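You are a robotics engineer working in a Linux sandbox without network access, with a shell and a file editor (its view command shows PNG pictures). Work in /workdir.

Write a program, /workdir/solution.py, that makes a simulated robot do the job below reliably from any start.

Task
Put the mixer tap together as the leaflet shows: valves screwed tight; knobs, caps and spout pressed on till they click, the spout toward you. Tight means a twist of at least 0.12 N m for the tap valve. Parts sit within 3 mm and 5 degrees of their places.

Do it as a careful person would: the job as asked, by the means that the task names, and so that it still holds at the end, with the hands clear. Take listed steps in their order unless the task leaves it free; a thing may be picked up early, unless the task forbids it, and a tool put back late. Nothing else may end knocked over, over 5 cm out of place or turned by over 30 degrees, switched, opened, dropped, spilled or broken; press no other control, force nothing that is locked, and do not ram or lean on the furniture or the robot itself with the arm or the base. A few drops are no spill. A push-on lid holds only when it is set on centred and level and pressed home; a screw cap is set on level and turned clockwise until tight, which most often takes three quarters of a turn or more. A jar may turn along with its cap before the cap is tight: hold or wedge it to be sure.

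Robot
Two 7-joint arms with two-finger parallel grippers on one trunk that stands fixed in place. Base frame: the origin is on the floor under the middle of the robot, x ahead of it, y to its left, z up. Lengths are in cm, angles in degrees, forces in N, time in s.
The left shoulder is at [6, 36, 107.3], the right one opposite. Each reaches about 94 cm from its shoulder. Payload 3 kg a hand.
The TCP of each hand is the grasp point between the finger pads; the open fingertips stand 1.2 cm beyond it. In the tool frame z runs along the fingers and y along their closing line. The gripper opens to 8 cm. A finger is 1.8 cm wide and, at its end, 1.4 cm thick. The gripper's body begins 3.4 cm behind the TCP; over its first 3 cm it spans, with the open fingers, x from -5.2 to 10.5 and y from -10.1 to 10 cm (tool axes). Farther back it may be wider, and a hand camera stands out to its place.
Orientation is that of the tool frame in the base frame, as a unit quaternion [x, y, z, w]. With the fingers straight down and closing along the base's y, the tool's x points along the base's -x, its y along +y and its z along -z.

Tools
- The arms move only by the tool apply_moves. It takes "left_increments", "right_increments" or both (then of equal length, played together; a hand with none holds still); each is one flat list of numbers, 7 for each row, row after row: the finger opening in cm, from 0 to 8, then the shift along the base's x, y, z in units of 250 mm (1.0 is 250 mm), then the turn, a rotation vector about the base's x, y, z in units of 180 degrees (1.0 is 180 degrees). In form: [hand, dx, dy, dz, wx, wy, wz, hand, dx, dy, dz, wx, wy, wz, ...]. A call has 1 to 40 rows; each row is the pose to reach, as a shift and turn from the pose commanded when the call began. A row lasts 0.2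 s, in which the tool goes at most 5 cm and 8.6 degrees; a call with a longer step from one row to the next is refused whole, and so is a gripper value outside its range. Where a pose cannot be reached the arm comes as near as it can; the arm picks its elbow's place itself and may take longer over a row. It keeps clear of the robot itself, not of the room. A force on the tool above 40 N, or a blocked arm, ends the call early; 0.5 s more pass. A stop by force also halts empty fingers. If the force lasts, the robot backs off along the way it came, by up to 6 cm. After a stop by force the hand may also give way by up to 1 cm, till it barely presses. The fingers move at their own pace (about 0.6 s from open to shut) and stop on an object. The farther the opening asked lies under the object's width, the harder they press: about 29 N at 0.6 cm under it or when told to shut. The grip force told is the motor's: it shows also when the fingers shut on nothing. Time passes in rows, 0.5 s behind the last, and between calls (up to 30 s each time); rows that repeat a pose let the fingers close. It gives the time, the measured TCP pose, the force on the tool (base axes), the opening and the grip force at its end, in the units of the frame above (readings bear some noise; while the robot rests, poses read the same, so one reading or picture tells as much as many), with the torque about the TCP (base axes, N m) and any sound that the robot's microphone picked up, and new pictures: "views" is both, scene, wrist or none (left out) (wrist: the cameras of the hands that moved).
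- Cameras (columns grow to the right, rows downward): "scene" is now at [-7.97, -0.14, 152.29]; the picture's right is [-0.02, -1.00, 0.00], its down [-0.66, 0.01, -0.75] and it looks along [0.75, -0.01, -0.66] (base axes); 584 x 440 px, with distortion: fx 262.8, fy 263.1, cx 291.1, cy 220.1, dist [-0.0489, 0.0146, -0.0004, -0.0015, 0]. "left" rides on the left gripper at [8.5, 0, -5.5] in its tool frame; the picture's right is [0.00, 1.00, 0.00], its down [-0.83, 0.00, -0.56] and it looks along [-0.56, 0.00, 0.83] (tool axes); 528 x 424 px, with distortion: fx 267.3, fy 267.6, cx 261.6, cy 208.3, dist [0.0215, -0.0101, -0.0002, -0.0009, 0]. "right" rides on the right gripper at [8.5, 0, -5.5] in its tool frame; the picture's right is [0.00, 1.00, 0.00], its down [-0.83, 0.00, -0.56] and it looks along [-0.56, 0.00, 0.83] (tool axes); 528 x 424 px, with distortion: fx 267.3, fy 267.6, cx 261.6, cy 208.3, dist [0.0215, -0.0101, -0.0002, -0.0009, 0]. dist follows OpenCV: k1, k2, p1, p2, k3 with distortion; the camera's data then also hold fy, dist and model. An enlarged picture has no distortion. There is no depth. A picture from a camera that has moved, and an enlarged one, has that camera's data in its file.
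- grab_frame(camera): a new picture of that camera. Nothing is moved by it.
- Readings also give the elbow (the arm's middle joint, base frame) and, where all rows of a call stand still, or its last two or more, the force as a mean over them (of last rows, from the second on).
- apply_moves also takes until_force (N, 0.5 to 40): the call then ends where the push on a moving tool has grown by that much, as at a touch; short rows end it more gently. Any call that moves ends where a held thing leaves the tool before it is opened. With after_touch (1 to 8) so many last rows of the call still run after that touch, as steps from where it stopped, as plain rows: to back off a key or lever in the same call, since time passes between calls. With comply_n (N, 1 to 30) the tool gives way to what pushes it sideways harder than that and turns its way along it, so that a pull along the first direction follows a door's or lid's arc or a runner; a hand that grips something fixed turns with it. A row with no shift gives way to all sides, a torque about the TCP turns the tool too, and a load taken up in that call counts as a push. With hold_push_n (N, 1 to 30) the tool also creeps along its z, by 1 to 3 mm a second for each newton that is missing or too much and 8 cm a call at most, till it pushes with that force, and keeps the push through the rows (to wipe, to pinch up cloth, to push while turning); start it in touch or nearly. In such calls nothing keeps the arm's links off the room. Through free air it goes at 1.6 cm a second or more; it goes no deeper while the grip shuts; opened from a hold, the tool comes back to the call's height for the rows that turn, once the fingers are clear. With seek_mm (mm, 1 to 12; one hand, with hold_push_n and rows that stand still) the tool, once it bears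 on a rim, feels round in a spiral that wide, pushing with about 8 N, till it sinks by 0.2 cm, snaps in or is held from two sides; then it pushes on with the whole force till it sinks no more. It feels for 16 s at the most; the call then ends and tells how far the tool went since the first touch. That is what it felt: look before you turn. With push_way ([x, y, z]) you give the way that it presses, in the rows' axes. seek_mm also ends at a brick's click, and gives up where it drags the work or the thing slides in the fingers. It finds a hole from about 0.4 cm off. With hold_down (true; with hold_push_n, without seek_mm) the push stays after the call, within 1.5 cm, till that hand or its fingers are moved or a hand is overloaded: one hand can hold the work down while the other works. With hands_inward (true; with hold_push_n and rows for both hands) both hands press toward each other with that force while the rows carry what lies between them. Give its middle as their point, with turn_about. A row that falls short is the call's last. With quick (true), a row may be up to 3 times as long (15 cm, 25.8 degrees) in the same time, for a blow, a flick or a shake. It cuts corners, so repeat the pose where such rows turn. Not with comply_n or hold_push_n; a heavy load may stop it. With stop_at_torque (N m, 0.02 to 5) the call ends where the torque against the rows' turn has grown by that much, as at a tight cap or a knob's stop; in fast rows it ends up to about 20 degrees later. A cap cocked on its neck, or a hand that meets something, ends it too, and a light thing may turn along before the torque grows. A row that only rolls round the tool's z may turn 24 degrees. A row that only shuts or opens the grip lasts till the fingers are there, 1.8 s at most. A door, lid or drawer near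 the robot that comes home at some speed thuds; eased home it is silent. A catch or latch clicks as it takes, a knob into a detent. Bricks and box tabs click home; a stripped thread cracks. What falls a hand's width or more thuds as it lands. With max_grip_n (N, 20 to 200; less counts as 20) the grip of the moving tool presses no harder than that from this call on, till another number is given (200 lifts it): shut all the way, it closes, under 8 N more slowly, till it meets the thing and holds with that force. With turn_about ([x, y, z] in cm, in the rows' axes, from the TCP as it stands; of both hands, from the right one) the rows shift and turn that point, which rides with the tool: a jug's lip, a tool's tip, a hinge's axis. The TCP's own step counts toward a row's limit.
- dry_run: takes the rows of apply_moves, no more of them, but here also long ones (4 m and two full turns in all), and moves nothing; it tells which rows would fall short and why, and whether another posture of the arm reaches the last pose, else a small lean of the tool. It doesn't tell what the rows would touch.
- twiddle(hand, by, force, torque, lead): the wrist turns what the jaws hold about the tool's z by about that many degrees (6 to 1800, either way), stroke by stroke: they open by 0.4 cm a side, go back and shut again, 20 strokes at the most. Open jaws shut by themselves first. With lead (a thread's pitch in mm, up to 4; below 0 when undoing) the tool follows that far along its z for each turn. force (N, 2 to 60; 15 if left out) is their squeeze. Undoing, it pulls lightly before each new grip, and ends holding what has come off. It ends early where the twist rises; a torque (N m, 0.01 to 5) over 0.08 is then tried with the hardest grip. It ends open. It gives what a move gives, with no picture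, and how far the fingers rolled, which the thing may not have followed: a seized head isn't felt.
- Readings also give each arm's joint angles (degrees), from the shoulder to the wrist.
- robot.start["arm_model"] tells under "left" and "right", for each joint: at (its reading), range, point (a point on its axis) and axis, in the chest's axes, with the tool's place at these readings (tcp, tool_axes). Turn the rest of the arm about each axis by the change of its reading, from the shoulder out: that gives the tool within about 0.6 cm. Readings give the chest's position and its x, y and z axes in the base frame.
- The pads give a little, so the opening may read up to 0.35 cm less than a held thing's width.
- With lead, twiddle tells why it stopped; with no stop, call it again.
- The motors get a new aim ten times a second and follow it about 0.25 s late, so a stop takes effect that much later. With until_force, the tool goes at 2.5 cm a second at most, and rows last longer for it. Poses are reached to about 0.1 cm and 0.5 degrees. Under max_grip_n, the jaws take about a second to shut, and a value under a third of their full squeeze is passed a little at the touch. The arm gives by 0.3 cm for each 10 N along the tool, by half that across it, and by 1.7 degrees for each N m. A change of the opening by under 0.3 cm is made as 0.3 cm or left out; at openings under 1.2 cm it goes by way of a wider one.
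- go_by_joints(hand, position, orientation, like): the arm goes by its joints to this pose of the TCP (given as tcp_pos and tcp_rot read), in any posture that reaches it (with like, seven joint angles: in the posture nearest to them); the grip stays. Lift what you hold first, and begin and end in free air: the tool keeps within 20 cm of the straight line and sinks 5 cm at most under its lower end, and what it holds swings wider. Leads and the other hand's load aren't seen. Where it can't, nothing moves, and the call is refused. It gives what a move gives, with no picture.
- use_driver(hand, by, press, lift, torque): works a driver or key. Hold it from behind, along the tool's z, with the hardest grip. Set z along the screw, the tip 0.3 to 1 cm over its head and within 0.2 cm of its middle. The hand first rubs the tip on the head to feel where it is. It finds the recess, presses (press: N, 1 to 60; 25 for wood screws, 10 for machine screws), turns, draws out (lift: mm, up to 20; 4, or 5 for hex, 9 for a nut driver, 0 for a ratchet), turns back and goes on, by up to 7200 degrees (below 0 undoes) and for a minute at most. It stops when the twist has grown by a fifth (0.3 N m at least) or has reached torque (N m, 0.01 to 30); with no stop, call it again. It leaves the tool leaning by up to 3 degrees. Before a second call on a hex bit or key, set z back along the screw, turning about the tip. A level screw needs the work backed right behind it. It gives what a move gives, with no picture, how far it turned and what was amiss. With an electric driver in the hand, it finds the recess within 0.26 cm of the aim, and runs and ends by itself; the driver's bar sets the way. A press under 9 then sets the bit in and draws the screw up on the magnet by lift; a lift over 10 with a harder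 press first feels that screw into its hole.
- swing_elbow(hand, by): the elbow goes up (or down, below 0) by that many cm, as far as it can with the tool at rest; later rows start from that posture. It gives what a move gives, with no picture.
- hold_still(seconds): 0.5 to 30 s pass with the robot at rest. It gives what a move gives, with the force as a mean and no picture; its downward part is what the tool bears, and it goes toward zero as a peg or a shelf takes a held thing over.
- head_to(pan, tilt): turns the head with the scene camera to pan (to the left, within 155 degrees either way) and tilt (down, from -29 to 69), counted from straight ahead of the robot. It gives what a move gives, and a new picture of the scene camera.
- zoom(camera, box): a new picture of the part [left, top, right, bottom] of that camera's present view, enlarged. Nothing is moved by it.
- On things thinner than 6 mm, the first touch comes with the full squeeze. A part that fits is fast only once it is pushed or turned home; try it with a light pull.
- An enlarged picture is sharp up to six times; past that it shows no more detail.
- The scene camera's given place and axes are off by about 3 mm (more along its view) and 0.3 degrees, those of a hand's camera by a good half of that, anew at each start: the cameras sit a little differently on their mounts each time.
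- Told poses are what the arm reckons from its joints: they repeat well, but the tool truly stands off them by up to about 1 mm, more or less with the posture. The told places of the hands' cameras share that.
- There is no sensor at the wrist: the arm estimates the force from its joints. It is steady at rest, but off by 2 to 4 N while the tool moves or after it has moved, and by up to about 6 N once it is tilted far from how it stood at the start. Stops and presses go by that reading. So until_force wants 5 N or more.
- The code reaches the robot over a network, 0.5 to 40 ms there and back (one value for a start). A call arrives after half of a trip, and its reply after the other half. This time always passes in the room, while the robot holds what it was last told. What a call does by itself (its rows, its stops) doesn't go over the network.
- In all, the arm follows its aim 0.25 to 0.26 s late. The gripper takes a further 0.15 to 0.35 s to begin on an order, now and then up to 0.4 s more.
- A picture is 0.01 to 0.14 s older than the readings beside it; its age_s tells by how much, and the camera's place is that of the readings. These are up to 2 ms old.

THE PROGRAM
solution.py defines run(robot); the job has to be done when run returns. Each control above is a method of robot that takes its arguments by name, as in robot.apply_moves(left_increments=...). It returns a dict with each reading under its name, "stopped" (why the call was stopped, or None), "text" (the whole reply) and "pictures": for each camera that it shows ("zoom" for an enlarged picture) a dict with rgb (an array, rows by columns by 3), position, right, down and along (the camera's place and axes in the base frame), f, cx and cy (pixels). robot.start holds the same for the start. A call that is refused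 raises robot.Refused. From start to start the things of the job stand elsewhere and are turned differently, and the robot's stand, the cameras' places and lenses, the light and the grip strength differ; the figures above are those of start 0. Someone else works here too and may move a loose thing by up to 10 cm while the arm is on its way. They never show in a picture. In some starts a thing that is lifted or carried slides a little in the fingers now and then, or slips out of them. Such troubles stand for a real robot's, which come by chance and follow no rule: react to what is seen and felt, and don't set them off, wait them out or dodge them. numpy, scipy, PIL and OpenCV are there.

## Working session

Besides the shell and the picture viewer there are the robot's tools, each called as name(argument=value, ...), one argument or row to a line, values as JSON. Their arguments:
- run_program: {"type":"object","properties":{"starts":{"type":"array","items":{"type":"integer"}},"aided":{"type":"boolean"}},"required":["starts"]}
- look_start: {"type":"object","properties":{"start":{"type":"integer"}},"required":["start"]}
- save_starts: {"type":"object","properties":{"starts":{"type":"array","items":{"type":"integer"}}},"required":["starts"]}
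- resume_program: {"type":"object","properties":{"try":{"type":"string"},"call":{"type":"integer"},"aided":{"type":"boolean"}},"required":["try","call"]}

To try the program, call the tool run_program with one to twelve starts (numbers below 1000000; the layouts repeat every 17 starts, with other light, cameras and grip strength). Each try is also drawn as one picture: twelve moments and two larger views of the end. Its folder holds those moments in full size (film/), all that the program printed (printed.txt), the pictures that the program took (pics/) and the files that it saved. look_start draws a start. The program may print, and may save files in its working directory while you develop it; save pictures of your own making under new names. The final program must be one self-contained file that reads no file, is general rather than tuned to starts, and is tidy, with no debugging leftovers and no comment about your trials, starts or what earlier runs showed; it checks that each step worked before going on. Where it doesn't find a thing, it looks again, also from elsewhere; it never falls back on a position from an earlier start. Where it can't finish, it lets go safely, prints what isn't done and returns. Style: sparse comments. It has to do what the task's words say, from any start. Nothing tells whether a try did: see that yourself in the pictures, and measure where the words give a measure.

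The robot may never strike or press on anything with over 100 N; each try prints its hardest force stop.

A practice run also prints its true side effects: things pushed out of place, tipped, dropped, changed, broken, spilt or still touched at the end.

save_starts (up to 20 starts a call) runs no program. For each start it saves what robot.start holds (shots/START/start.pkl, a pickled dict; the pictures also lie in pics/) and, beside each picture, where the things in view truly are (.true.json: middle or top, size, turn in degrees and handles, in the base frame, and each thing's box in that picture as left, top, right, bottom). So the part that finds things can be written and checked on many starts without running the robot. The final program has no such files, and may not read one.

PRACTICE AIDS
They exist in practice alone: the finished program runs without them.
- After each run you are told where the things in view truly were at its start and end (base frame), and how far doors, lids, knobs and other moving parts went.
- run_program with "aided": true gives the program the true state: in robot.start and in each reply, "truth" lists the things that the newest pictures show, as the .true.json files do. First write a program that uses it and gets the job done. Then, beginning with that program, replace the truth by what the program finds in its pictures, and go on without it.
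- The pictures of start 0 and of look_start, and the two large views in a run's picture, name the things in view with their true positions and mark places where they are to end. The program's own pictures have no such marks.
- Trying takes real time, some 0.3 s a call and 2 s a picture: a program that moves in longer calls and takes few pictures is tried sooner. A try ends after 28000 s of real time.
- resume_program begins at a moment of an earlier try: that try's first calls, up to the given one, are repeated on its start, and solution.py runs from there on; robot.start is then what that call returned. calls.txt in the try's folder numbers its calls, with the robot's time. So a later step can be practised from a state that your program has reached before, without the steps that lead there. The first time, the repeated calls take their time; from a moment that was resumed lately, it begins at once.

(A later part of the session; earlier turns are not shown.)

```bash
cd /workdir && cat src/25_parts.py src/27_find.py src/50_grips.py src/60_bench.py
```

```text
# ---------------------------------------------------------------- the kit
# Heights count from a part's foot, and on the tap and the rack from the table.

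BOARD, BODY, SIDE, CENTRE, LIP = 3.0, 5.6, 7.4, 9.8, 0.3
SPREAD, DOTS = 7.6, 3.7
RACK, RIDGE, SOCKET, SOCKET_FLOOR = 1.4, 2.2, 3.3, 1.2


def post(radius, height):
    return Solid((0, -height), (radius, -height, 0), (radius, -0.09), (radius - 0.09, 0), (1.1, 0),
                 (1.1, LIP), (1.045, LIP), (0.96, 0.14), (0.96, -1.3, 0), (0, -1.3))


def seat(side):
    """The middle of a post's shoulder in the tap's axes: x to the back, y to the red side."""
    return np.array([0, side * SPREAD, SIDE if side else CENTRE])


def dot(side):
    return np.array([-DOTS, side * SPREAD, BOARD])


SIDE_POST, CENTRE_POST = post(1.6, SIDE - BODY), post(1.5, CENTRE - BODY)
DOT = Solid((0, 0), (0.65, 0, 0), (0.65, 0.02), (0, 0.02))
TAP = Group((seat(0), CENTRE_POST), *((seat(s), SIDE_POST) for s in (1, -1)), *((dot(s), DOT) for s in (1, -1)),
            (0 * Z, Blocks([((-4.7, -11.4, 0), (4.7, 11.4, BOARD - 0.02)), ((-2.4, -9, 0), (2.4, 9, BODY - 0.1))])))
SPOUT_STAND = Solid((0, RACK), (2.2, RACK), (2.2, SOCKET), (1.5, SOCKET), (1.5, 4.48), (0.95, 4.95), (0.89, 4.96, 0),
                    (0.89, 11, 0), (0, 11))


def spread(pts, count):
    """So many of the points, each as far as can be from those before it."""
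    chosen, gap = [], np.linalg.norm(pts - pts.mean(0), axis=1)
    for _ in range(count):
        chosen.append(pts[np.argmax(gap)])
        gap = np.minimum(gap, np.linalg.norm(pts - chosen[-1], axis=1))
    return np.array(chosen)


class Kind:
    """A sort of part: its shape and colour, the width gripped, and the fingertips' height on it."""

    def __init__(self, name, colour, width, tips, shape):
        self.name, self.colour, self.width, self.tips, self.shape = name, colour, width, tips, shape
        self.skin = shape.skin()
        self.soft = colour == "black"
        self.middle = shape.top / 2 * Z
        patch = self.skin[self.skin[:, 2] > (shape.top - 0.45 if colour == "grey" else 0.15)]
        self.patch = spread(patch, 130)

    def rests(self):
        """The poses in which it can lie on a table, its middle over the origin and its axis toward x."""
        hull = cv2.approxPolyDP(cv2.convexHull(self.shape.section().astype(np.float32)), 0.03, True)[:, 0].astype(float)
        weight = np.array([0, np.average(self.skin[:, 2], weights=np.hypot(*self.skin[:, :2].T))])
        poses = []
        for a, b in zip(hull, np.roll(hull, -1, 0)):
            along = unit(b - a)
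            up = unit(weight - a - along * ((weight - a) @ along))
            if norm(b - a) > 0.55 and 0 < (weight - a) @ along < norm(b - a) and up[0] < 1e-3:
                rot = turn(Y, angle(np.array([up[0], 0, up[1]]), Z))
                poses.append(Pose([-(rot @ self.middle)[0], 0, -a @ up], rot))
        return sorted(poses, key=lambda p: -p.axis[2])


O_RING = Solid((1.15, 0.1), (1.24, 0), (1.41, 0), (1.51, 0.1), (1.51, 0.3), (1.41, 0.4), (1.24, 0.4), (1.15, 0.3))
BUTTON = Solid((0, 0), (0.89, 0, 0), (0.97, 0.09), (0.97, 0.68, 0), (1.3, 0.68), (1.3, 1.29), (1.1, 1.5), (0, 1.5))

INSERT = Kind("flow insert", "green", 1.76, 0.8, Solid(
    (0, 0), (0.79, 0), (0.88, 0.09), (0.88, 1.51), (0.79, 1.6), (0, 1.6)))
COLLAR = Kind("spout collar", "grey", 4.6, 0.2, Solid(
    (1.56, 0, 0), (2.3, 0), (2.3, 0.7), (2.0, 1.3), (1.56, 1.3)))
JUMPER = Kind("washer jumper", "brass", 0.6, 1.6, Solid(
    (0, 0), (0.79, 0, 0), (0.855, 0.065), (0.855, 0.4), (0.855, 0.65), (0.3, 0.65, 0), (0.3, 2.83), (0.23, 2.9),
    (0, 2.9)))
SEAL = Kind("valve seal", "black", 3.0, 0.03, O_RING)
RING = Kind("spout ring", "white", 3.0, 0.03, O_RING)
VALVE = Kind("tap valve", "brass", 0.8, 3.1, Nut(
    2.2, 1.06, 2.3, (0, 1.5), (0.37, 1.5, 0), (0.37, 0.2), (0.55, 0), (0.82, 0), (0.92, 0.1, 0), (0.92, 0.85),
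    (1.5, 0.85), (1.5, 1.06), (0.7, 1.06, 0), (0.7, 2.3), (0.7, 2.88, 0), (0.63, 2.95), (0.4, 2.95, 0),
    (0.4, 4.4), (0.3, 4.5), (0, 4.5)))
SHROUD = Kind("valve shroud", "grey", 4.05, 2.0, Solid(
    (1.9, 0, 0), (2.1, 0), (1.985, 3.85), (1.795, 4.2), (0.765, 4.2), (0.765, 4.1, 0), (1.8, 4.0, 0)))
KNOB = Kind("tap knob", "grey", 4.5, 0.9, Solid(
    (0, 0), (2.15, 0, 0), (2.15, 2.6, 0), (2.0, 3.1), (1.135, 3.1), (1.03, 3.0), (1.03, 2.5, 0), (0, 2.5)))
RED_CAP = Kind("red index cap", "red", 2.6, 0.72, BUTTON)
BLUE_CAP = Kind("blue index cap", "blue", 2.6, 0.72, BUTTON)
SPOUT = Kind("swan-neck spout", "grey", 1.8, 12.5, SwanNeck(
    0.89, 10.0, 4.5, 7.7, (0, 0), (0.7, 0, 0), (0.9, 0.25), (0.9, 2.1, 0), (1.5, 2.1), (1.5, 3.28), (0.95, 3.75),
    (0, 3.75)))
KIT = [INSERT, COLLAR, JUMPER, JUMPER, SEAL, SEAL, RING, VALVE, VALVE,
       SHROUD, SHROUD, KNOB, KNOB, RED_CAP, BLUE_CAP, SPOUT]
# ---------------------------------------------------------------- finding things

def circle(radius, count=12):
    return radius * np.array([heading(a) for a in np.arange(count) * 360 / count])


def find_tap(view):
    """The tap's pose from the brass mouths of its side posts and the dots beside them, or None."""
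    mask = cv2.morphologyEx(view.paint("brass").astype(np.uint8), cv2.MORPH_CLOSE, np.ones((7, 7), np.uint8))
    _, _, stats, _ = cv2.connectedComponentsWithStats(mask)
    stats = stats[1:][np.argsort(-stats[1:, 4])[:20]]
    mouths = view.on_level(stats[:, :2] + stats[:, 2:4] / 2, view.pos[2] - 1) - view.pos
    best = 0.3, None
    for (left, wide), (right, _) in itertools.permutations(zip(mouths, stats[:, 2]), 2):
        drop = 2 * SPREAD / max(norm(left - right), 1e-6)
        pose = Pose(view.pos + drop * (left + right) / 2 - (SIDE + LIP) * Z, turn(Z, bearing(left - right) - 90))
        if not 45 < pose.p[2] < 105 or not 1.2 < wide / view.scale(view.pos + drop * left) < 3.2:
            continue
        marks = [view.painted(colour, pose.apply(dot(side) + grid(1, 1, 0, step=0.25)))
                 for colour, side in (("red", 1), ("blue", -1))]
        if max(marks) > 0.08:
            sight = unit(pose.p - view.pos)
            poses = [pose @ Pose(0 * Z, turn(Z, a)) + d * sight for a in (-1.5, 0, 1.5) for d in (-2, 0, 2)]
            _, pose = search([view], TAP, poses, grid(0.5, 0.5, 0, step=0.1), 0.1)
            best = max(best, refine([view], TAP, pose, [3, 3, 3, 0, 0, 3], reaches=(4, 3, 2)), key=lambda b: b[0])
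    return best[1]


def colour_fit(view, colour, pts, shifts=np.zeros((1, 3))):
    """For each shift, a bonus for the colour being on the points and not around them."""
    inside = view.painted(colour, shifts[:, None] + pts[:45])
    if colour in ("grey", "white"):
        return 0.1 * (inside - 0.7)
    middle = pts.mean(0)
    across = frame(view.pos - middle)[:, :2]
    cells = grid(3.2, 3.2, step=0.4)
    gap = np.linalg.norm(cells[:, None] - (pts - middle) @ across, axis=2).min(1)
    halo = middle + cells[(gap > 0.45) & (gap < 1.3)] @ across.T
    return 0.6 * (inside - 0.7) - 1.5 * view.painted(colour, shifts[:, None] + halo)


def scan(view, shape, colour, patch, rests, spots):
    """Fitted (merit, pose) of a shape that rests over one of the spots, the best first."""
    least = 0.3 if colour in ("grey", "white") else 0.45
    spots = spots[view.inside(view.project(spots), 5)]
    spots = spots[view.painted(colour, spots[:, None] + np.vstack([r.apply(patch[:12]) for r in rests[::4]])) > 0.15]
    spots = spots[view.painted("wood", spots[:, None] + circle(shape.radius + 1)) > 0.3]
    spots = spots[~view.blocked(spots + rests[0].apply(patch.mean(0)))]
    found = []
    for rest in rests:
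        near = spots[view.painted(colour, spots[:, None] + rest.apply(patch[:45])) > least]
        blocks = np.unique(near[:, :2] // 3, axis=0, return_inverse=True)[1].ravel()
        for block in set(blocks):
            here = near[blocks == block]
            pose = rest + here.mean(0)
            shifts = (here[:, None] - here.mean(0) + grid(0.13, 0.13, 0, step=0.13)).reshape(-1, 3)
            found.append(search([view], shape, [pose], shifts, 0.09, colour_fit(view, colour, pose.apply(patch), shifts)))
    fitted = []
    for merit, pose in sorted(found, key=lambda f: -f[0]):
        if merit > 0.17 and len(fitted) < 6 and all(norm(pose.p - p.p) > 2.5 for _, p in fitted):
            if shown_share(view, shape, pose) > 0.5:
                support, pose = settle([view], shape, pose, 0.2, (3, 2, 2))
                merit = support * shown_share(view, shape, pose) + colour_fit(view, colour, pose.apply(patch))[0]
                fitted.append((merit, pose))
    return sorted(fitted, key=lambda f: -f[0])


def shown_share(view, shape, pose):
    """One if the view shows most of the shape's edges, less if it doesn't."""
    whole = len(shape.edges(pose.local(view.pos), 0.4)[0])
    return min(1.0, len(outline(view, shape, pose, 0.4)[0]) / (0.8 * whole + 1e-9))


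def settle(views, shape, pose, span, reaches=(6, 4, 3, 2), lift=0.05):
    """Fits a shape that rests on something level and lies within span of the pose."""
    rolls = range(0, 60, 12) if isinstance(shape, Nut) else (0,)
    turns = (0,) if angle(pose.axis, Z) % 177 < 3 and not isinstance(shape, SwanNeck) else (-6, 0, 6)
    middle = pose.apply(shape.top / 2 * Z) if not isinstance(shape, SwanNeck) else pose.p
    poses = [about(pose, middle, turn(Z, a) @ turn(pose.axis, roll)) for a in turns for roll in rolls]
    step = max(0.04, span / 22)
    _, pose = search(views, shape, poses, grid(span, span, 0, step=step), step)
    return refine(views, shape, pose, [1, 1, lift, 0, 0, 8], reaches=reaches)


def turned(rest, step=12):
    """A resting pose in all the headings that look different."""
    return [Pose(0 * Z, turn(Z, a)) @ rest for a in (range(0, 360, step) if abs(rest.axis[2]) < 0.99 else (0,))]


def usual_rest(kind):
    """Valves lie on their sides; the other parts stand."""
    return next(r for r in kind.rests() if kind is not VALVE or 95 < angle(r.axis, Z) < 120)


def find_parts(view, kind, spots, fallen=False):
    """Where the picture shows a kind of part over the spots on the table, as (support, pose)."""
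    if kind is SPOUT:
        patch = circle(1.2, 12) + 4.7 * Z
        stands = scan(view, SPOUT_STAND, "grey", patch, [Pose(0 * Z)], spots)
        found = []
        for _, stand in stands[:3]:
            poses = [Pose(stand.p + SOCKET_FLOOR * Z, turn(Z, a) @ turn(Y, 2)) for a in range(0, 360, 5)]
            _, pose = search([view], kind.shape, poses, grid(0.1, 0.1, 0, step=0.1), 0.15)
            found.append(refine([view], kind.shape, pose, [0.2, 0.2, 0.05, 2, 2, 8]))
        return found
    rests = kind.rests()
    if kind.shape is O_RING:
        rests = [Pose(h * Z) for h in ((RIDGE, RACK, 0) if fallen else (RIDGE,))]
    elif not fallen:
        rests = [usual_rest(kind)]
    return [f for rest in rests for f in scan(view, kind.shape, kind.colour, kind.patch, turned(rest), spots)]
# ---------------------------------------------------------------- grips

PAD = np.array([0, 0, 0.3])
TIPS = np.array([[-0.85, 0, 1.2], [0.85, 0, 1.2]])


class Grip:
    """The tool's pose in a part's axes. A rough grip is only good for setting the part down elsewhere."""

    def __init__(self, kind, pose, cost=0.0, rough=False):
        self.pose, self.cost, self.rough = pose, cost, rough
        pts = pose.local(kind.skin)
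        between = (np.abs(pts - PAD)[:, ::2] < 0.9).all(1)
        self.width = 2 * np.abs(pts[between, 1]).max(initial=0)
        self.wide = self.width + 1.3
        self.tilt = angle(pose.axis, -Z)


def centred(held):
    """A part's pose in the tool's axes once the pads have squared it up."""
    height = (PAD - held.p) @ held.axis
    axis, y = unit(held.axis * [1, 0, 1]), Y * (1 if held.r[1, 1] >= 0 else -1)
    foot = (held.p + height * held.axis) * [1, 0, 1] - height * axis
    return Pose(foot, np.column_stack([np.cross(y, axis), y, axis]))


def grip_at(point, rot, anchor=PAD):
    return Pose(point - rot @ anchor, rot)


def from_above(tips, tilt):
    """The tool's pose over the origin with the lowest edge of its fingertips at a height."""
    rot = turn(Y, tilt) @ DOWN
    corner = np.array([-0.8 * np.sign(tilt), 0, 1.2])
    anchor = np.array([-0.45 * np.clip(tilt / 20, -1, 1), 0, 0.75])
    return grip_at((tips + (rot @ (anchor - corner))[2]) * Z, rot, anchor)


def top_grip(kind, tilt):
    return Grip(kind, from_above(kind.tips, tilt), (abs(tilt) / (7 if kind.soft else 14)) ** 1.5)


def spout_grips():
    shape, grips = SPOUT.shape, []
    arch = shape.rise * Z + shape.bend * (X - turn(Y, 32) @ X)
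    for tilt, flip in itertools.product((0, 8, -8, 16, -16, 25, -25), (0, 180)):
        grips.append(Grip(SPOUT, grip_at(arch, turn(Y, tilt) @ turn(Z, flip) @ DOWN), abs(tilt) / 12 + 8 * bool(flip)))
    for height, tilt, flip in itertools.product((6, 8), (45, 60, 80), (0, 180)):
        grips.append(Grip(SPOUT, grip_at(height * Z, turn(Y, -tilt) @ turn(Z, flip) @ DOWN), 2))
    return grips


@functools.cache
def top_grips(kind):
    """Grips on a part that stands the right way up."""
    tilts = (0,) if kind is VALVE else (0, 6, -6, 12, -12, 20, -20, 27, 34, 41)
    grips = spout_grips() if kind is SPOUT else [top_grip(kind, t) for t in tilts]
    return [g for g in grips if palm_gap(g.pose, kind.skin) > 0.3]


def lying(pose):
    """The same pose of a turned part, with its y level and its x upward."""
    y = unit(np.cross(pose.axis, Z))
    return Pose(pose.p, np.column_stack([np.cross(y, pose.axis), y, pose.axis]))


def resting(pose):
    return pose if abs(pose.axis[2]) > 0.94 else lying(pose)


def valve_grips():
    """Grips across the hexagon of a lying valve."""
    grips = []
    for flip, lean in itertools.product((0, 180), (0, 9, 18, 30, 42)):
        rot = turn(Y, 90 + lean) @ turn(Z, flip) @ DOWN
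        grips.append(Grip(VALVE, grip_at((2.08 + lean / 55) * Z, rot, 0.5 * Z), lean / 5))
    return grips


def grips_on(kind, pose):
    return top_grips(kind) if upright(pose) else valve_grips()


def upright(pose):
    return angle(pose.axis, Z) < 20


def spins(kind, pose):
    """The turns about a part's axis under which one grip can be had."""
    if kind is SPOUT or abs(pose.axis[2]) < 0.94:
        return [Pose(0 * Z)]
    return [Pose(0 * Z, turn(Z, a)) for a in range(0, 360, 15)]


def hand_gap(first, second):
    """The room between two hands that hold a part with these grips."""
    pts = first.pose.local(second.pose.apply(Gripper(second.wide).skin()))
    fingers, palm = pts[:-len(PALM_SKIN)], pts[-len(PALM_SKIN):]
    boxes = Gripper(first.wide).fingers
    return min(box_gap(Gripper.PALM + Gripper.WRIST, pts), box_gap(boxes, palm), 8 * box_gap(boxes, fingers))
# ---------------------------------------------------------------- the bench

# A part's post, and its foot's height over the post's shoulder: clear of all, the lowest and the highest at
# which it is let go, and in the end.
Step = namedtuple("Step", "kind post clear low high home")

STEPS = [Step(INSERT, 0, 0.3, -0.6, -0.1, -4.0), Step(COLLAR, 0, 0.3, -4.0, -2.4, -4.2),
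         *(Step(JUMPER, side, 0.3, -1.0, -0.3, -1.2) for side in (1, -1)),
         *(Step(SEAL, side, 1.7, 0.33, 0.6, 0) for side in (1, -1)), Step(RING, 0, 0.3, 0.1, 0.6, 0),
         *(Step(VALVE, side, 1.7, -0.1, 0.35, -0.3) for side in (1, -1)),
         *(Step(SHROUD, side, 4.2, -1.65, -0.8, -1.75) for side in (1, -1)),
         *(Step(KNOB, side, 4.2, 2.6, 3.05, 2.65) for side in (1, -1)),
         Step(RED_CAP, 1, 5.75, 5.25, 5.5, 5.2), Step(BLUE_CAP, -1, 5.75, 5.25, 5.5, 5.2),
         Step(SPOUT, 0, 0.4, -1.65, -1.2, -1.72)]


def slab(length, width, top, corner=0.0):
    pts = grid(length, width, 0, step=0.25)
    beyond = np.maximum(np.abs(pts[:, :2]) - [length - corner, width - corner], 0)
    return pts[np.linalg.norm(beyond, axis=1) <= corner + 0.01] + top * Z


POSTS = {1: SIDE_POST, 0: CENTRE_POST, -1: SIDE_POST}
TAP_SKIN = np.vstack([slab(4.75, 11.5, BOARD), slab(2.5, 10.25, BODY, 2.5)])
RACK_SKIN = np.vstack([slab(11, 4.5, RACK) - 7.6 * X, slab(7, 0.5, RIDGE) - 10 * X, slab(2.25, 2.25, SOCKET, 2.25)])


class Thing:
    """A part, which is held, fitted by a step, or else loose. Its pose is None while it isn't known."""

    def __init__(self, kind):
        self.kind = kind
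        self.pose = self.held = self.step = None
        self.rough = self.sighted = False

    @property
    def loose(self):
        return self.held is None and self.step is None

    @property
    def middle(self):
        return self.pose.apply(self.kind.middle)


class Bench:
    """What is known to stand on the table."""

    def __init__(self, tap):
        self.tap, self.table = tap, tap.p[2]
        self.things = [Thing(kind) for kind in KIT]
        self.rack = None
        self.clutter = Relief(self.table)
        self.spots, self.places = (tap.apply(grid(23, 45, 0, step=step)) for step in (0.39, 2))

    def post(self, side):
        return self.tap @ Pose(seat(side))

    def goal(self, step, height):
        """A part's pose on its post; the spout's outlet points to the side of the dots."""
        return self.post(step.post) @ Pose(height * Z, turn(Z, 180))

    def standing(self, without=None):
        return [t for t in self.things if t is not without and t.held is None and t.pose is not None]

    def missing(self):
        return [t for t in self.things if t.loose and t.pose is None]

    def stack(self, side):
        return [t for t in self.things if t.step and t.step.post == side]

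    def points(self, without=None, post=None):
        pts = [self.tap.apply(TAP_SKIN)] + [self.post(s).apply(POSTS[s].skin()) for s in POSTS if s != post]
        pts += [t.pose.apply(t.kind.skin) for t in self.standing(without) if t not in self.stack(post)]
        return np.vstack(pts + ([self.rack.apply(RACK_SKIN)] if self.rack else []))

    def relief(self, without=None, post=None):
        relief = Relief(self.table)
        relief.heights[:] = self.clutter.heights
        relief.add(self.points(without, post))
        return relief

    def screens(self, point, without=None):
        """The things that may hide what lies at the point."""
        near = [t for t in self.standing(without) if norm((t.middle - point)[:2]) < 12]
        return [(self.tap, TAP)] + [(t.pose, t.kind.shape) for t in near]

    def release_height(self, step, grip):
        """How low the part can be brought before the hand meets what is on the post."""
        shoulder = self.post(step.post).p[2]
        rims = np.vstack([POSTS[step.post].profile] +
                         [t.kind.shape.profile + [0, t.pose.p[2] - shoulder] for t in self.stack(step.post)])
        pts = grip.pose.apply(Gripper(1.3 if step.kind.soft else grip.width).skin())
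        over = np.linalg.norm(pts[:, None, :2], axis=2) < rims[:, 0] + 0.15
        margin = np.where(np.arange(len(pts)) < len(pts) - len(PALM_SKIN), 0.06, 0.4)
        return max(step.low, ((rims[:, 1] - (pts[:, 2] - margin)[:, None])[over]).max(initial=-99))

    def take_stock(self, view, spots, fallen=False):
        """Gives the missing things the places at which the view shows them."""
        view.screens.append((self.tap, TAP))
        kinds = dict.fromkeys(t.kind for t in self.missing())
        found = [(merit, kind, pose) for kind in kinds for merit, pose in find_parts(view, kind, spots, fallen)]
        for merit, kind, pose in sorted(found, key=lambda f: -f[0]):
            thing = next((t for t in self.missing() if t.kind is kind), None)
            middle = pose.apply(kind.middle)
            taken = any(norm((t.middle - middle)[:2]) < (3.8 if t.kind.colour == kind.colour == "grey" else 1.8)
                        for t in self.standing())
            if thing and not taken and merit > (0.22 if kind.colour == "brass" or kind is SPOUT else 0.33):
                thing.pose, thing.sighted = resting(pose), False
                note("found", kind.name, merit, pose.p, pose.axis)
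        self.align_rack()

    def align_rack(self):
        """The spout stands at one end of the rack and points away from the rings."""
        spout = self.things[-1]
        rings = [t.pose.p for t in self.standing() if t.kind.shape is O_RING and t.pose.p[2] > self.table + 1.8
                 and t.loose and spout.pose and norm((t.pose.p - spout.pose.p)[:2]) < 17]
        if rings and spout.loose:
            self.rack = Pose([*spout.pose.p[:2], self.table], turn(Z, bearing(spout.pose.p - np.mean(rings, 0))))
            spout.pose = self.rack @ Pose(SOCKET_FLOOR * Z, turn(Y, 2))

    def on_rack(self, thing):
        if not (self.rack and thing.loose and thing.pose):
            return False
        x, y, z = self.rack.local(thing.pose.p)
        return -19 < x < 4 and abs(y) < 4.5 and z > 1

    def shift_rack(self, shift):
        for thing in [t for t in self.things if self.on_rack(t)]:
            thing.pose += shift
        self.rack += shift

    def free_spots(self, without, count):
        """Bare places on the table between the robot and the tap, where a part may be set down."""
        relief = self.relief(without)
        spots = self.tap.apply(grid(15, 30, 0, step=1.5))
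        gaps = relief.gap(spots[:, None] + np.vstack([circle(2), circle(4, 20)]) + 0.1 * Z)
        cost = np.maximum(np.hypot(spots[:, 0], np.abs(spots[:, 1]) + 36), 70) + 8 * (3 - gaps)
        chosen = []
        for spot in spots[np.argsort(cost)][np.sort(cost) < 110]:
            if len(chosen) < count and all(norm(spot - other) > 7 for other in chosen):
                chosen.append(spot)
        return chosen
```

```bash
cd /workdir && cat src/70_plan.py src/75_scout.py
```

```text
# ---------------------------------------------------------------- planning

Way = namedtuple("Way", "cost action hand grip tool")
HOVER, RELAY, HAND_OVER, HOPELESS = 6.0, 8.0, 12.0, 90.0


def cheapest(ways):
    return min(ways, key=lambda way: way.cost, default=Way(np.inf, None, None, None, None))


class Planner:
    """Chooses the hands, grips and detours that bring one thing to its place."""

    def __init__(self, bench, hands, step, thing):
        self.bench, self.hands, self.step, self.thing, self.kind = bench, hands, step, thing, step.kind
        self.here, self.there = bench.relief(thing), bench.relief(thing, step.post)
        self.fits = {}

    def ways(self, action, hand, grip, poses, relief, hover=HOVER):
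        """For each pose of the part the best way to have it there with this grip."""
        turns = spins(self.kind, poses[0])
        tools = [pose @ spin @ grip.pose for pose in poses for spin in turns]
        cost = hand.rate(tools, grip.wide, relief, hover)
        eyes = np.array([tool.apply(CAMERA.p) + hover * Z for tool in tools])
        aims = np.repeat([pose.apply(self.kind.middle) for pose in poses], len(turns), axis=0)
        sights = aims[:, None] + np.linspace(0.2, 0.8, 15)[:, None] * (eyes - aims)[:, None]
        cost = (cost + 6 * (relief.gap(sights) < 0.5)).reshape(len(poses), -1)
        return [Way(row.min(), action, hand, grip, tools[i * len(turns) + row.argmin()]) for i, row in enumerate(cost)]

    def direct(self, hand, grip):
        if (hand, grip) not in self.fits:
            height, way = self.bench.release_height(self.step, grip), cheapest([])
            if height <= self.step.high and grip.tilt <= {VALVE: 8, SPOUT: 85}.get(self.kind, 50):
                goal = self.bench.goal(self.step, height)
                way = self.ways("fit", hand, grip, [goal], self.there, self.step.clear + 2.5 - height)[0]
            self.fits[hand, grip] = way._replace(cost=way.cost + grip.cost)
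        return self.fits[hand, grip]

    def handed(self, hand, grip):
        other, ways = self.hands[hand is self.hands[0]], []
        for second in top_grips(self.kind):
            cost = HAND_OVER + self.direct(other, second).cost
            for a in (0,) if self.kind is SPOUT else (0, 90, 180, 270) if cost < HOPELESS else ():
                spun = Grip(self.kind, Pose(0 * Z, turn(Z, a)) @ second.pose)
                gap = hand_gap(grip, spun)
                if gap > 0.1:
                    ways.append(Way(cost + cramp(gap), "hand over", other, spun, None))
        return cheapest(ways)

    def finish(self, hand, grip):
        if grip.rough:
            return cheapest([])
        way = self.direct(hand, grip)
        return way if way.cost < HAND_OVER else cheapest([way, self.handed(hand, grip)])

    def takes(self, poses):
        """For each pose, all ways to pick the part up there."""
        columns = [self.ways("pick", hand, grip, poses, self.here)
                   for hand in self.hands for grip in grips_on(self.kind, poses[0])]
        return [[way._replace(cost=way.cost + way.grip.cost) for way in row if way.cost < HOPELESS]
                for row in zip(*columns)]

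    def awkward(self, hand, tries):
        """Cost, tool pose and opening for rows of heading, tilt, roll, shifts along x and y, and depth."""
        kind, pose = self.kind, self.thing.pose
        skin = pose.apply(kind.skin[::5])
        height = skin[:, 2].max() - self.bench.table
        lowest, highest = (kind.tips, max(kind.tips, height - 0.6)) if upright(pose) else (0.15, 0.3)
        tools, penalties = [], []
        for way, tilt, roll, ahead, side, share in tries:
            askew = 90 if abs(pose.axis[2]) > 0.94 else angle(heading(way + 90), pose.axis * [1, 1, 0])
            askew = min(askew, 180 - askew)
            centre = pose.apply(kind.middle if askew < 15 or kind is not VALVE else 1.4 * Z)
            tool = from_above(lowest + share * (highest - lowest), tilt)
            ahead *= 0.45 if abs(tilt) < 15 or ahead * tilt < 0 else 0.15
            side *= (3.6 - kind.shape.radius) * (upright(pose) and height < 1.5 * kind.shape.radius)
            tools.append(Pose([*centre[:2], self.bench.table], turn(Z, way)) @
                         (about(tool, tool.p, turn(X, roll)) + [ahead, side, 0]))
            penalties.append(abs(tilt) / 14 + abs(roll) / 2.5 + 8 * abs(ahead) + 2.5 * abs(side) +
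                             1.5 * share * (highest - lowest) +
                             np.interp(askew, [10, 16, 44, 52, 90], [6, 200, 200, 5, 0]))
        pos, rot = np.array([t.p for t in tools]), np.array([t.r for t in tools])
        local = (skin - pos[:, None]) @ rot
        between = (np.abs(local[..., 0]) < 1.6) & (local[..., 2] < 1.8)
        openings = 2 * np.where(between, np.abs(local[..., 1]), 0).max(1) + 0.8
        room = np.concatenate([self.here.room(pos[k], rot[k], FINE_SKIN + openings[k, None, None] / 2 * FINE_SPREAD)
                               for k in np.array_split(np.arange(len(pos)), len(pos) // 30)])
        beyond = np.maximum(hand.arm.overreach(pos, rot), 0) + np.maximum(openings - 8, 0)
        return cramp(room) + penalties + 100 * beyond, tools, openings

    def wedged(self, hand):
        """Searches at random for a way to a part that the usual grips can't get at."""
        if norm((self.thing.middle - hand.arm.shoulder)[:2]) > 92 or self.kind is SPOUT or self.kind.shape is O_RING:
            return cheapest([])
        random = np.random.default_rng(0)
        low, high = np.array([[-20, -50, -12, -1, -1, 0], [380, 50, 12, 1, 1, 1]])
        tries = random.uniform(low, high, (900, 6))
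        for spread in (0.1, 0.07, 0.05, 0.04, 0.03, 0.02, 0.01, 0):
            cost, tools, openings = self.awkward(hand, tries)
            best = np.argsort(cost)[:80]
            if spread < 0.06:
                cost[best] += np.minimum(hand.rate([tools[i] for i in best], 0, self.here, arm_only=True), 150)
                best = best[np.argsort(cost[best])]
            tries = np.repeat(tries[best[:20]], 15, axis=0)
            noise = spread * random.normal(size=tries.shape) * (np.arange(len(tries)) % 15 > 0)[:, None]
            tries = np.clip(tries + noise * (high - low) * [0.5, 1, 2, 3, 2, 2], low, high)
        tool, rough = tools[best[0]], not upright(self.thing.pose)
        held = tool.inverse() @ self.thing.pose
        grip = Grip(self.kind, (held if rough else centred(held)).inverse(), 4, rough)
        grip.wide = openings[best[0]]
        note("wedged", hand.name, cost[best[0]], tries[0], openings[best[0]])
        return Way(cost[best[0]] + grip.cost, "pick", hand, grip, tool)

    def picks(self):
        ways = self.takes([self.thing.pose])[0]
        if cheapest(ways).cost > 14:
            ways += [self.wedged(hand) for hand in self.hands]
        return sorted((way for way in ways if way.cost < HOPELESS), key=lambda way: way.cost)

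    def spares(self):
        """Poses in which the part may be set down on the way, and the cost from each of them on."""
        if self.kind is SPOUT:
            poses = [self.bench.goal(self.step, -1.56) @ Pose(0 * Z, turn(Z, a)) for a in range(0, 360, 30)]
        else:
            rest = usual_rest(self.kind)
            rests = [rest] if upright(rest) else [lying(r) for r in turned(rest, 45)]
            poses = [r + spot for spot in self.bench.free_spots(self.thing, 10) for r in rests]
        return poses, [min((way.cost + self.finish(way.hand, way.grip).cost for way in row), default=np.inf)
                       for row in (self.takes(poses) if poses else [])]

    def relayed(self, hand, grip):
        poses, costs = self.spares
        if not poses:
            return cheapest([])
        lowest = (poses[0] @ grip.pose).apply(Gripper(grip.wide).skin()[:-len(PALM_SKIN)])[:, 2].min()
        lift = max(0, self.bench.table + 0.03 - lowest) * Z
        ways = self.ways("set down", hand, grip, [pose + lift for pose in poses], self.here)
        return cheapest(way._replace(cost=way.cost + RELAY + cost) for way, cost in zip(ways, costs))

    def needless(self, cost):
        return cost < RELAY + 4 + HAND_OVER * (self.kind is VALVE)

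    def onward(self, hand, grip):
        """What to do next with the part in this hand."""
        way = self.finish(hand, grip)
        return way if self.needless(way.cost) else cheapest([way, self.relayed(hand, grip)])

    def begin(self, follows=None):
        """How to pick the part up, with the cost of all that follows."""
        best, picks = cheapest([]), self.picks()
        for follow in follows or (self.finish, self.relayed):
            for way in picks:
                if way.cost < best.cost:
                    best = cheapest([best, way._replace(cost=way.cost + follow(way.hand, way.grip).cost)])
            if self.needless(best.cost):
                break
        return best

    def astride(self, middle, direction):
        """The best way to have the open jaws on either side of a ring, closing along a direction."""
        ways = []
        for hand, grip in itertools.product(self.hands, top_grips(self.kind)):
            offsets = np.array([0, 15, -15, 30, -30] * 2)
            tools = [Pose(middle, turn(Z, bearing(direction) + a)) @ grip.pose for a in offsets + np.repeat([90, -90], 5)]
            cost = hand.rate(tools, grip.wide, self.there) + np.abs(offsets) / 5 + grip.cost
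            ways.append(Way(cost.min(), "nudge", hand, grip, tools[cost.argmin()]))
        return cheapest(ways)

    def meetings(self, giver, way):
        """Poses of the giving hand, low over bare table, at which the other can take the part; the best first."""
        held, taker = giver.load.held, way.hand
        heights = (20, 26) if self.kind is SPOUT else (12, 17)
        tools = [Pose(spot + height * Z, turn(Z, yaw) @ turn(Y, tilt) @ DOWN)
                 for spot in self.bench.free_spots(self.thing, 5) for height in heights
                 for yaw in (60, 90, 120, -60, -90, -120) for tilt in (-85, -60, -45, 45, 60, 85)]
        takes = [tool @ held @ way.grip.pose for tool in tools]
        cost = giver.rate(tools, giver.opening + 2, self.here, 0) + taker.rate(takes, way.grip.wide, self.here, 0)
        order = [i for i in np.argsort(cost)[:60] if cost[i] < HOPELESS]
        if not order:
            return []
        links = [hand.arm.links(hand.arm.solve(np.array([poses[i].p for i in order]),
                                               np.array([poses[i].r for i in order]))[0])
                 for hand, poses in ((giver, tools), (taker, takes))]
        apart = np.linalg.norm(links[0][:, :, None] - links[1][:, None], axis=3).min((1, 2))
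        cost = cost[order] + 2 * np.maximum(28 - apart, 0) + [tools[i].p[2] / 10 for i in order]
        return [tools[order[i]] for i in np.argsort(cost)]
# ---------------------------------------------------------------- looking round

class Overview:
    """The scene camera's view, enlarged piece by piece as it is needed."""

    def __init__(self, robot, pan, tilt):
        self.robot, self.aim, self.tiles = robot, (pan, tilt), {}
        self.plain = View(robot.head_to(pan=pan, tilt=tilt)["pictures"]["scene"])

    def of(self, px):
        cell = self.plain.size / 6
        first, last = np.clip(np.array([px.min(0), px.max(0)]) // cell, 0, 5).astype(int)
        keys = list(itertools.product(range(first[0], last[0] + 1), range(first[1], last[1] + 1)))
        for key in keys:
            if key not in self.tiles:
                box = np.clip([key * cell - 2, key * cell + cell + 2], 0, self.plain.size).ravel()
                self.tiles[key] = self.robot.zoom(camera="scene", box=box.tolist())["pictures"]["zoom"]
        return panorama([self.tiles[key] for key in keys])

    def around(self, tap):
        return self.of(self.plain.project(tap.apply(grid(20, 40, 0, step=10))))


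class Scout:
    """Moves the hands out of each other's way and finds the things on the table."""

    def __init__(self, robot):
        readings = dict(robot.start)
        self.robot = robot
        self.hands = [Hand(robot, readings, name) for name in ("left", "right")]
        self.bench = self.aim = self.scene_shift = None

    def other(self, hand):
        return self.hands[hand is self.hands[0]]

    def parking(self, hand):
        side = 1 if hand is self.hands[0] else -1
        return Pose([38, 58 * side, 111], turn(Z, 35 * side) @ DOWN)

    def parked(self, hand):
        return norm(hand.pose.p - self.parking(hand).p) < 2

    def go(self, hand, goal):
        relief, other = self.bench.relief() if self.bench else Relief(0), self.other(hand)
        relief.heights = np.maximum(relief.heights, relief.table + 4)
        if self.bench and not self.parked(other):
            relief.add(other.pose.apply(np.vstack([other.skin(), FINE_SKIN])))
        hand.travel(goal, relief)

    def park(self, *hands):
        for hand in sorted(hands, key=lambda h: h.load is not None):
            if not self.parked(hand):
                self.go(hand, self.parking(hand))

    def lookout(self, point, half, slant=0, hands=None, ways=range(0, 360, 30)):
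        """A view of the point from a hand that stands so many degrees off straight above it."""
        sight, relief, options = np.array([-np.sin(np.radians(25)), 0, np.cos(np.radians(25))]), self.bench.relief(), []
        for hand in hands or [h for h in self.hands if h.load is None]:
            tries = list(itertools.product((23, 29, 37), ways, (0, 12, 24, 36)))
            rots = [turn(Z, way) @ turn(Y, 25 - off) @ DOWN for _, way, off in tries]
            tools = [Pose(point - rot @ (far * sight + CAMERA.p), rot) for rot, (far, _, _) in zip(rots, tries)]
            cost = 2 * hand.rate(tools, 8, relief, 0) + [far / 3 + abs(off - slant) / 6 for far, _, off in tries]
            options.append(Way(cost.min() + 2 * self.parked(hand), "look", hand, None, tools[cost.argmin()]))
        way = cheapest(options)
        if way.cost > 50:
            return None
        self.park(self.other(way.hand))
        way.hand.grip = 8.0
        self.go(way.hand, way.tool)
        return way.hand.look(point, half)

    def find_bench(self):
        """Finds the tap with the scene camera and measures it with the hands' cameras."""
        for aim in ((0, 48), (35, 48), (-35, 48), (0, 30), (0, 64)):
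            overview = Overview(self.robot, *aim)
            seen = find_tap(overview.of(overview.plain.size * np.array([[0.4], [0.6]])))
            if seen:
                break
        else:
            raise Trouble("the tap isn't in sight")
        self.aim, view = aim, overview.around(seen)
        self.bench = Bench(seen)
        self.bench.clutter = clutter(view, seen, self.bench.points())
        middle, across = seen.apply(SIDE * Z), bearing(seen.r[:, 1])
        views = [self.lookout(middle, 11, 36, [hand], across + ways + np.array([-30, 0, 30]))
                 for hand in self.hands for ways in (0, 180)]
        views = [v for v in views if v]
        sight = unit(middle - view.pos)
        _, tap = search(views, TAP, [seen + d * sight for d in np.arange(-2.4, 2.5, 0.3)], grid(0.8, 0.8, 0, step=0.1), 0.1)
        support, tap = refine(views, TAP, tap, [3, 3, 3, 0, 0, 3], reaches=(4, 3, 2, 2))
        note("tap", support, seen.p, tap.p, bearing(tap.r[:, 0]), [refine(views[i:i + 2], TAP, tap, [3, 3, 3, 0, 0, 3], reaches=(3, 2))[1].p for i in (0, 2) if views[i:]], pics=drawn(views, TAP, tap))
        if len(views) < 2 or support < 0.25:
            raise Trouble("the tap can't be measured")
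        seen = Pose(view.on_level(view.project(middle), tap.p[2] + SIDE) - SIDE * Z, tap.r)
        self.scene_shift = tap.p - refine([view], TAP, seen, [3, 3, 0, 0, 0, 3], reaches=(4, 3, 2))[1].p
        view.pos = view.pos + self.scene_shift
        rough, self.bench = self.bench.clutter, Bench(tap)
        self.bench.clutter = rough
        self.bench.take_stock(view, self.bench.spots)
        self.hunt(self.hidden(view))
        self.bench.clutter = clutter(view, tap, self.bench.points())
        note("survey", [t.kind.name for t in self.bench.missing()], pics=[(View(dict(rgb=cv2.resize(view.rgb, None, fx=.5, fy=.5), position=view.pos, right=view.axes[0], down=view.axes[1], along=view.axes[2], f=view.f / 2, cx=view.c[0] / 2, cy=view.c[1] / 2)),)])

    def hidden(self, view):
        """Weights for a hunt: high where the view can't show the table."""
        places = self.bench.places + Z
        view.screens = [(self.bench.tap, TAP)] + [(t.pose, t.kind.shape) for t in self.bench.standing()]
        weights = np.where(view.blocked(places), 1.0, 0.01)
        racked = [t for t in self.bench.things if t.loose and (t.kind.shape is O_RING or t.kind is SPOUT)]
        known = [t.pose.p for t in racked if t.pose]
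        if 0 < len(known) < len(racked):
            weights += 3.0 * (np.linalg.norm(places - np.mean(known, 0), axis=1) < 9)
        return weights

    def hunt(self, weights, fallen=False, looks=12):
        """Looks down on the likeliest places until nothing is missing."""
        bench = self.bench
        near = np.exp(-(np.linalg.norm(bench.places[:, None] - bench.places[::3], axis=2) / 9) ** 2)
        for _ in range(looks):
            if not bench.missing() or weights.max() < 1e-3:
                return
            centre = bench.places[::3][np.argmax(weights @ near)]
            weights[np.linalg.norm(bench.places - centre, axis=1) < 7] *= 0.02
            view = self.lookout(centre, 13)
            if view:
                note("hunt", centre, [t.kind.name for t in bench.missing()], pics=[(view,)])
                for down in (False, True)[:1 + fallen]:
                    bench.take_stock(view, bench.spots, down)
                weights[view.inside(view.project(bench.places), 40) & ~view.blocked(bench.places + Z)] = 0

    def look_again(self, clue):
        """Searches near the clue, then the whole table, for what has gone missing."""
        bench = self.bench
        near = np.exp(-(np.linalg.norm((bench.places - clue)[:, :2], axis=1) / 8) ** 2)
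        self.hunt(near.copy(), True, 2)
        if bench.missing():
            self.park(*self.hands)
            view = Overview(self.robot, *self.aim).around(bench.tap)
            view.pos = view.pos + self.scene_shift
            for down in (False, True):
                bench.take_stock(view, bench.spots, down)
            self.hunt(self.hidden(view) + near, True)
        if bench.missing():
            raise Trouble(f"the {bench.missing()[0].kind.name} can't be found")
```

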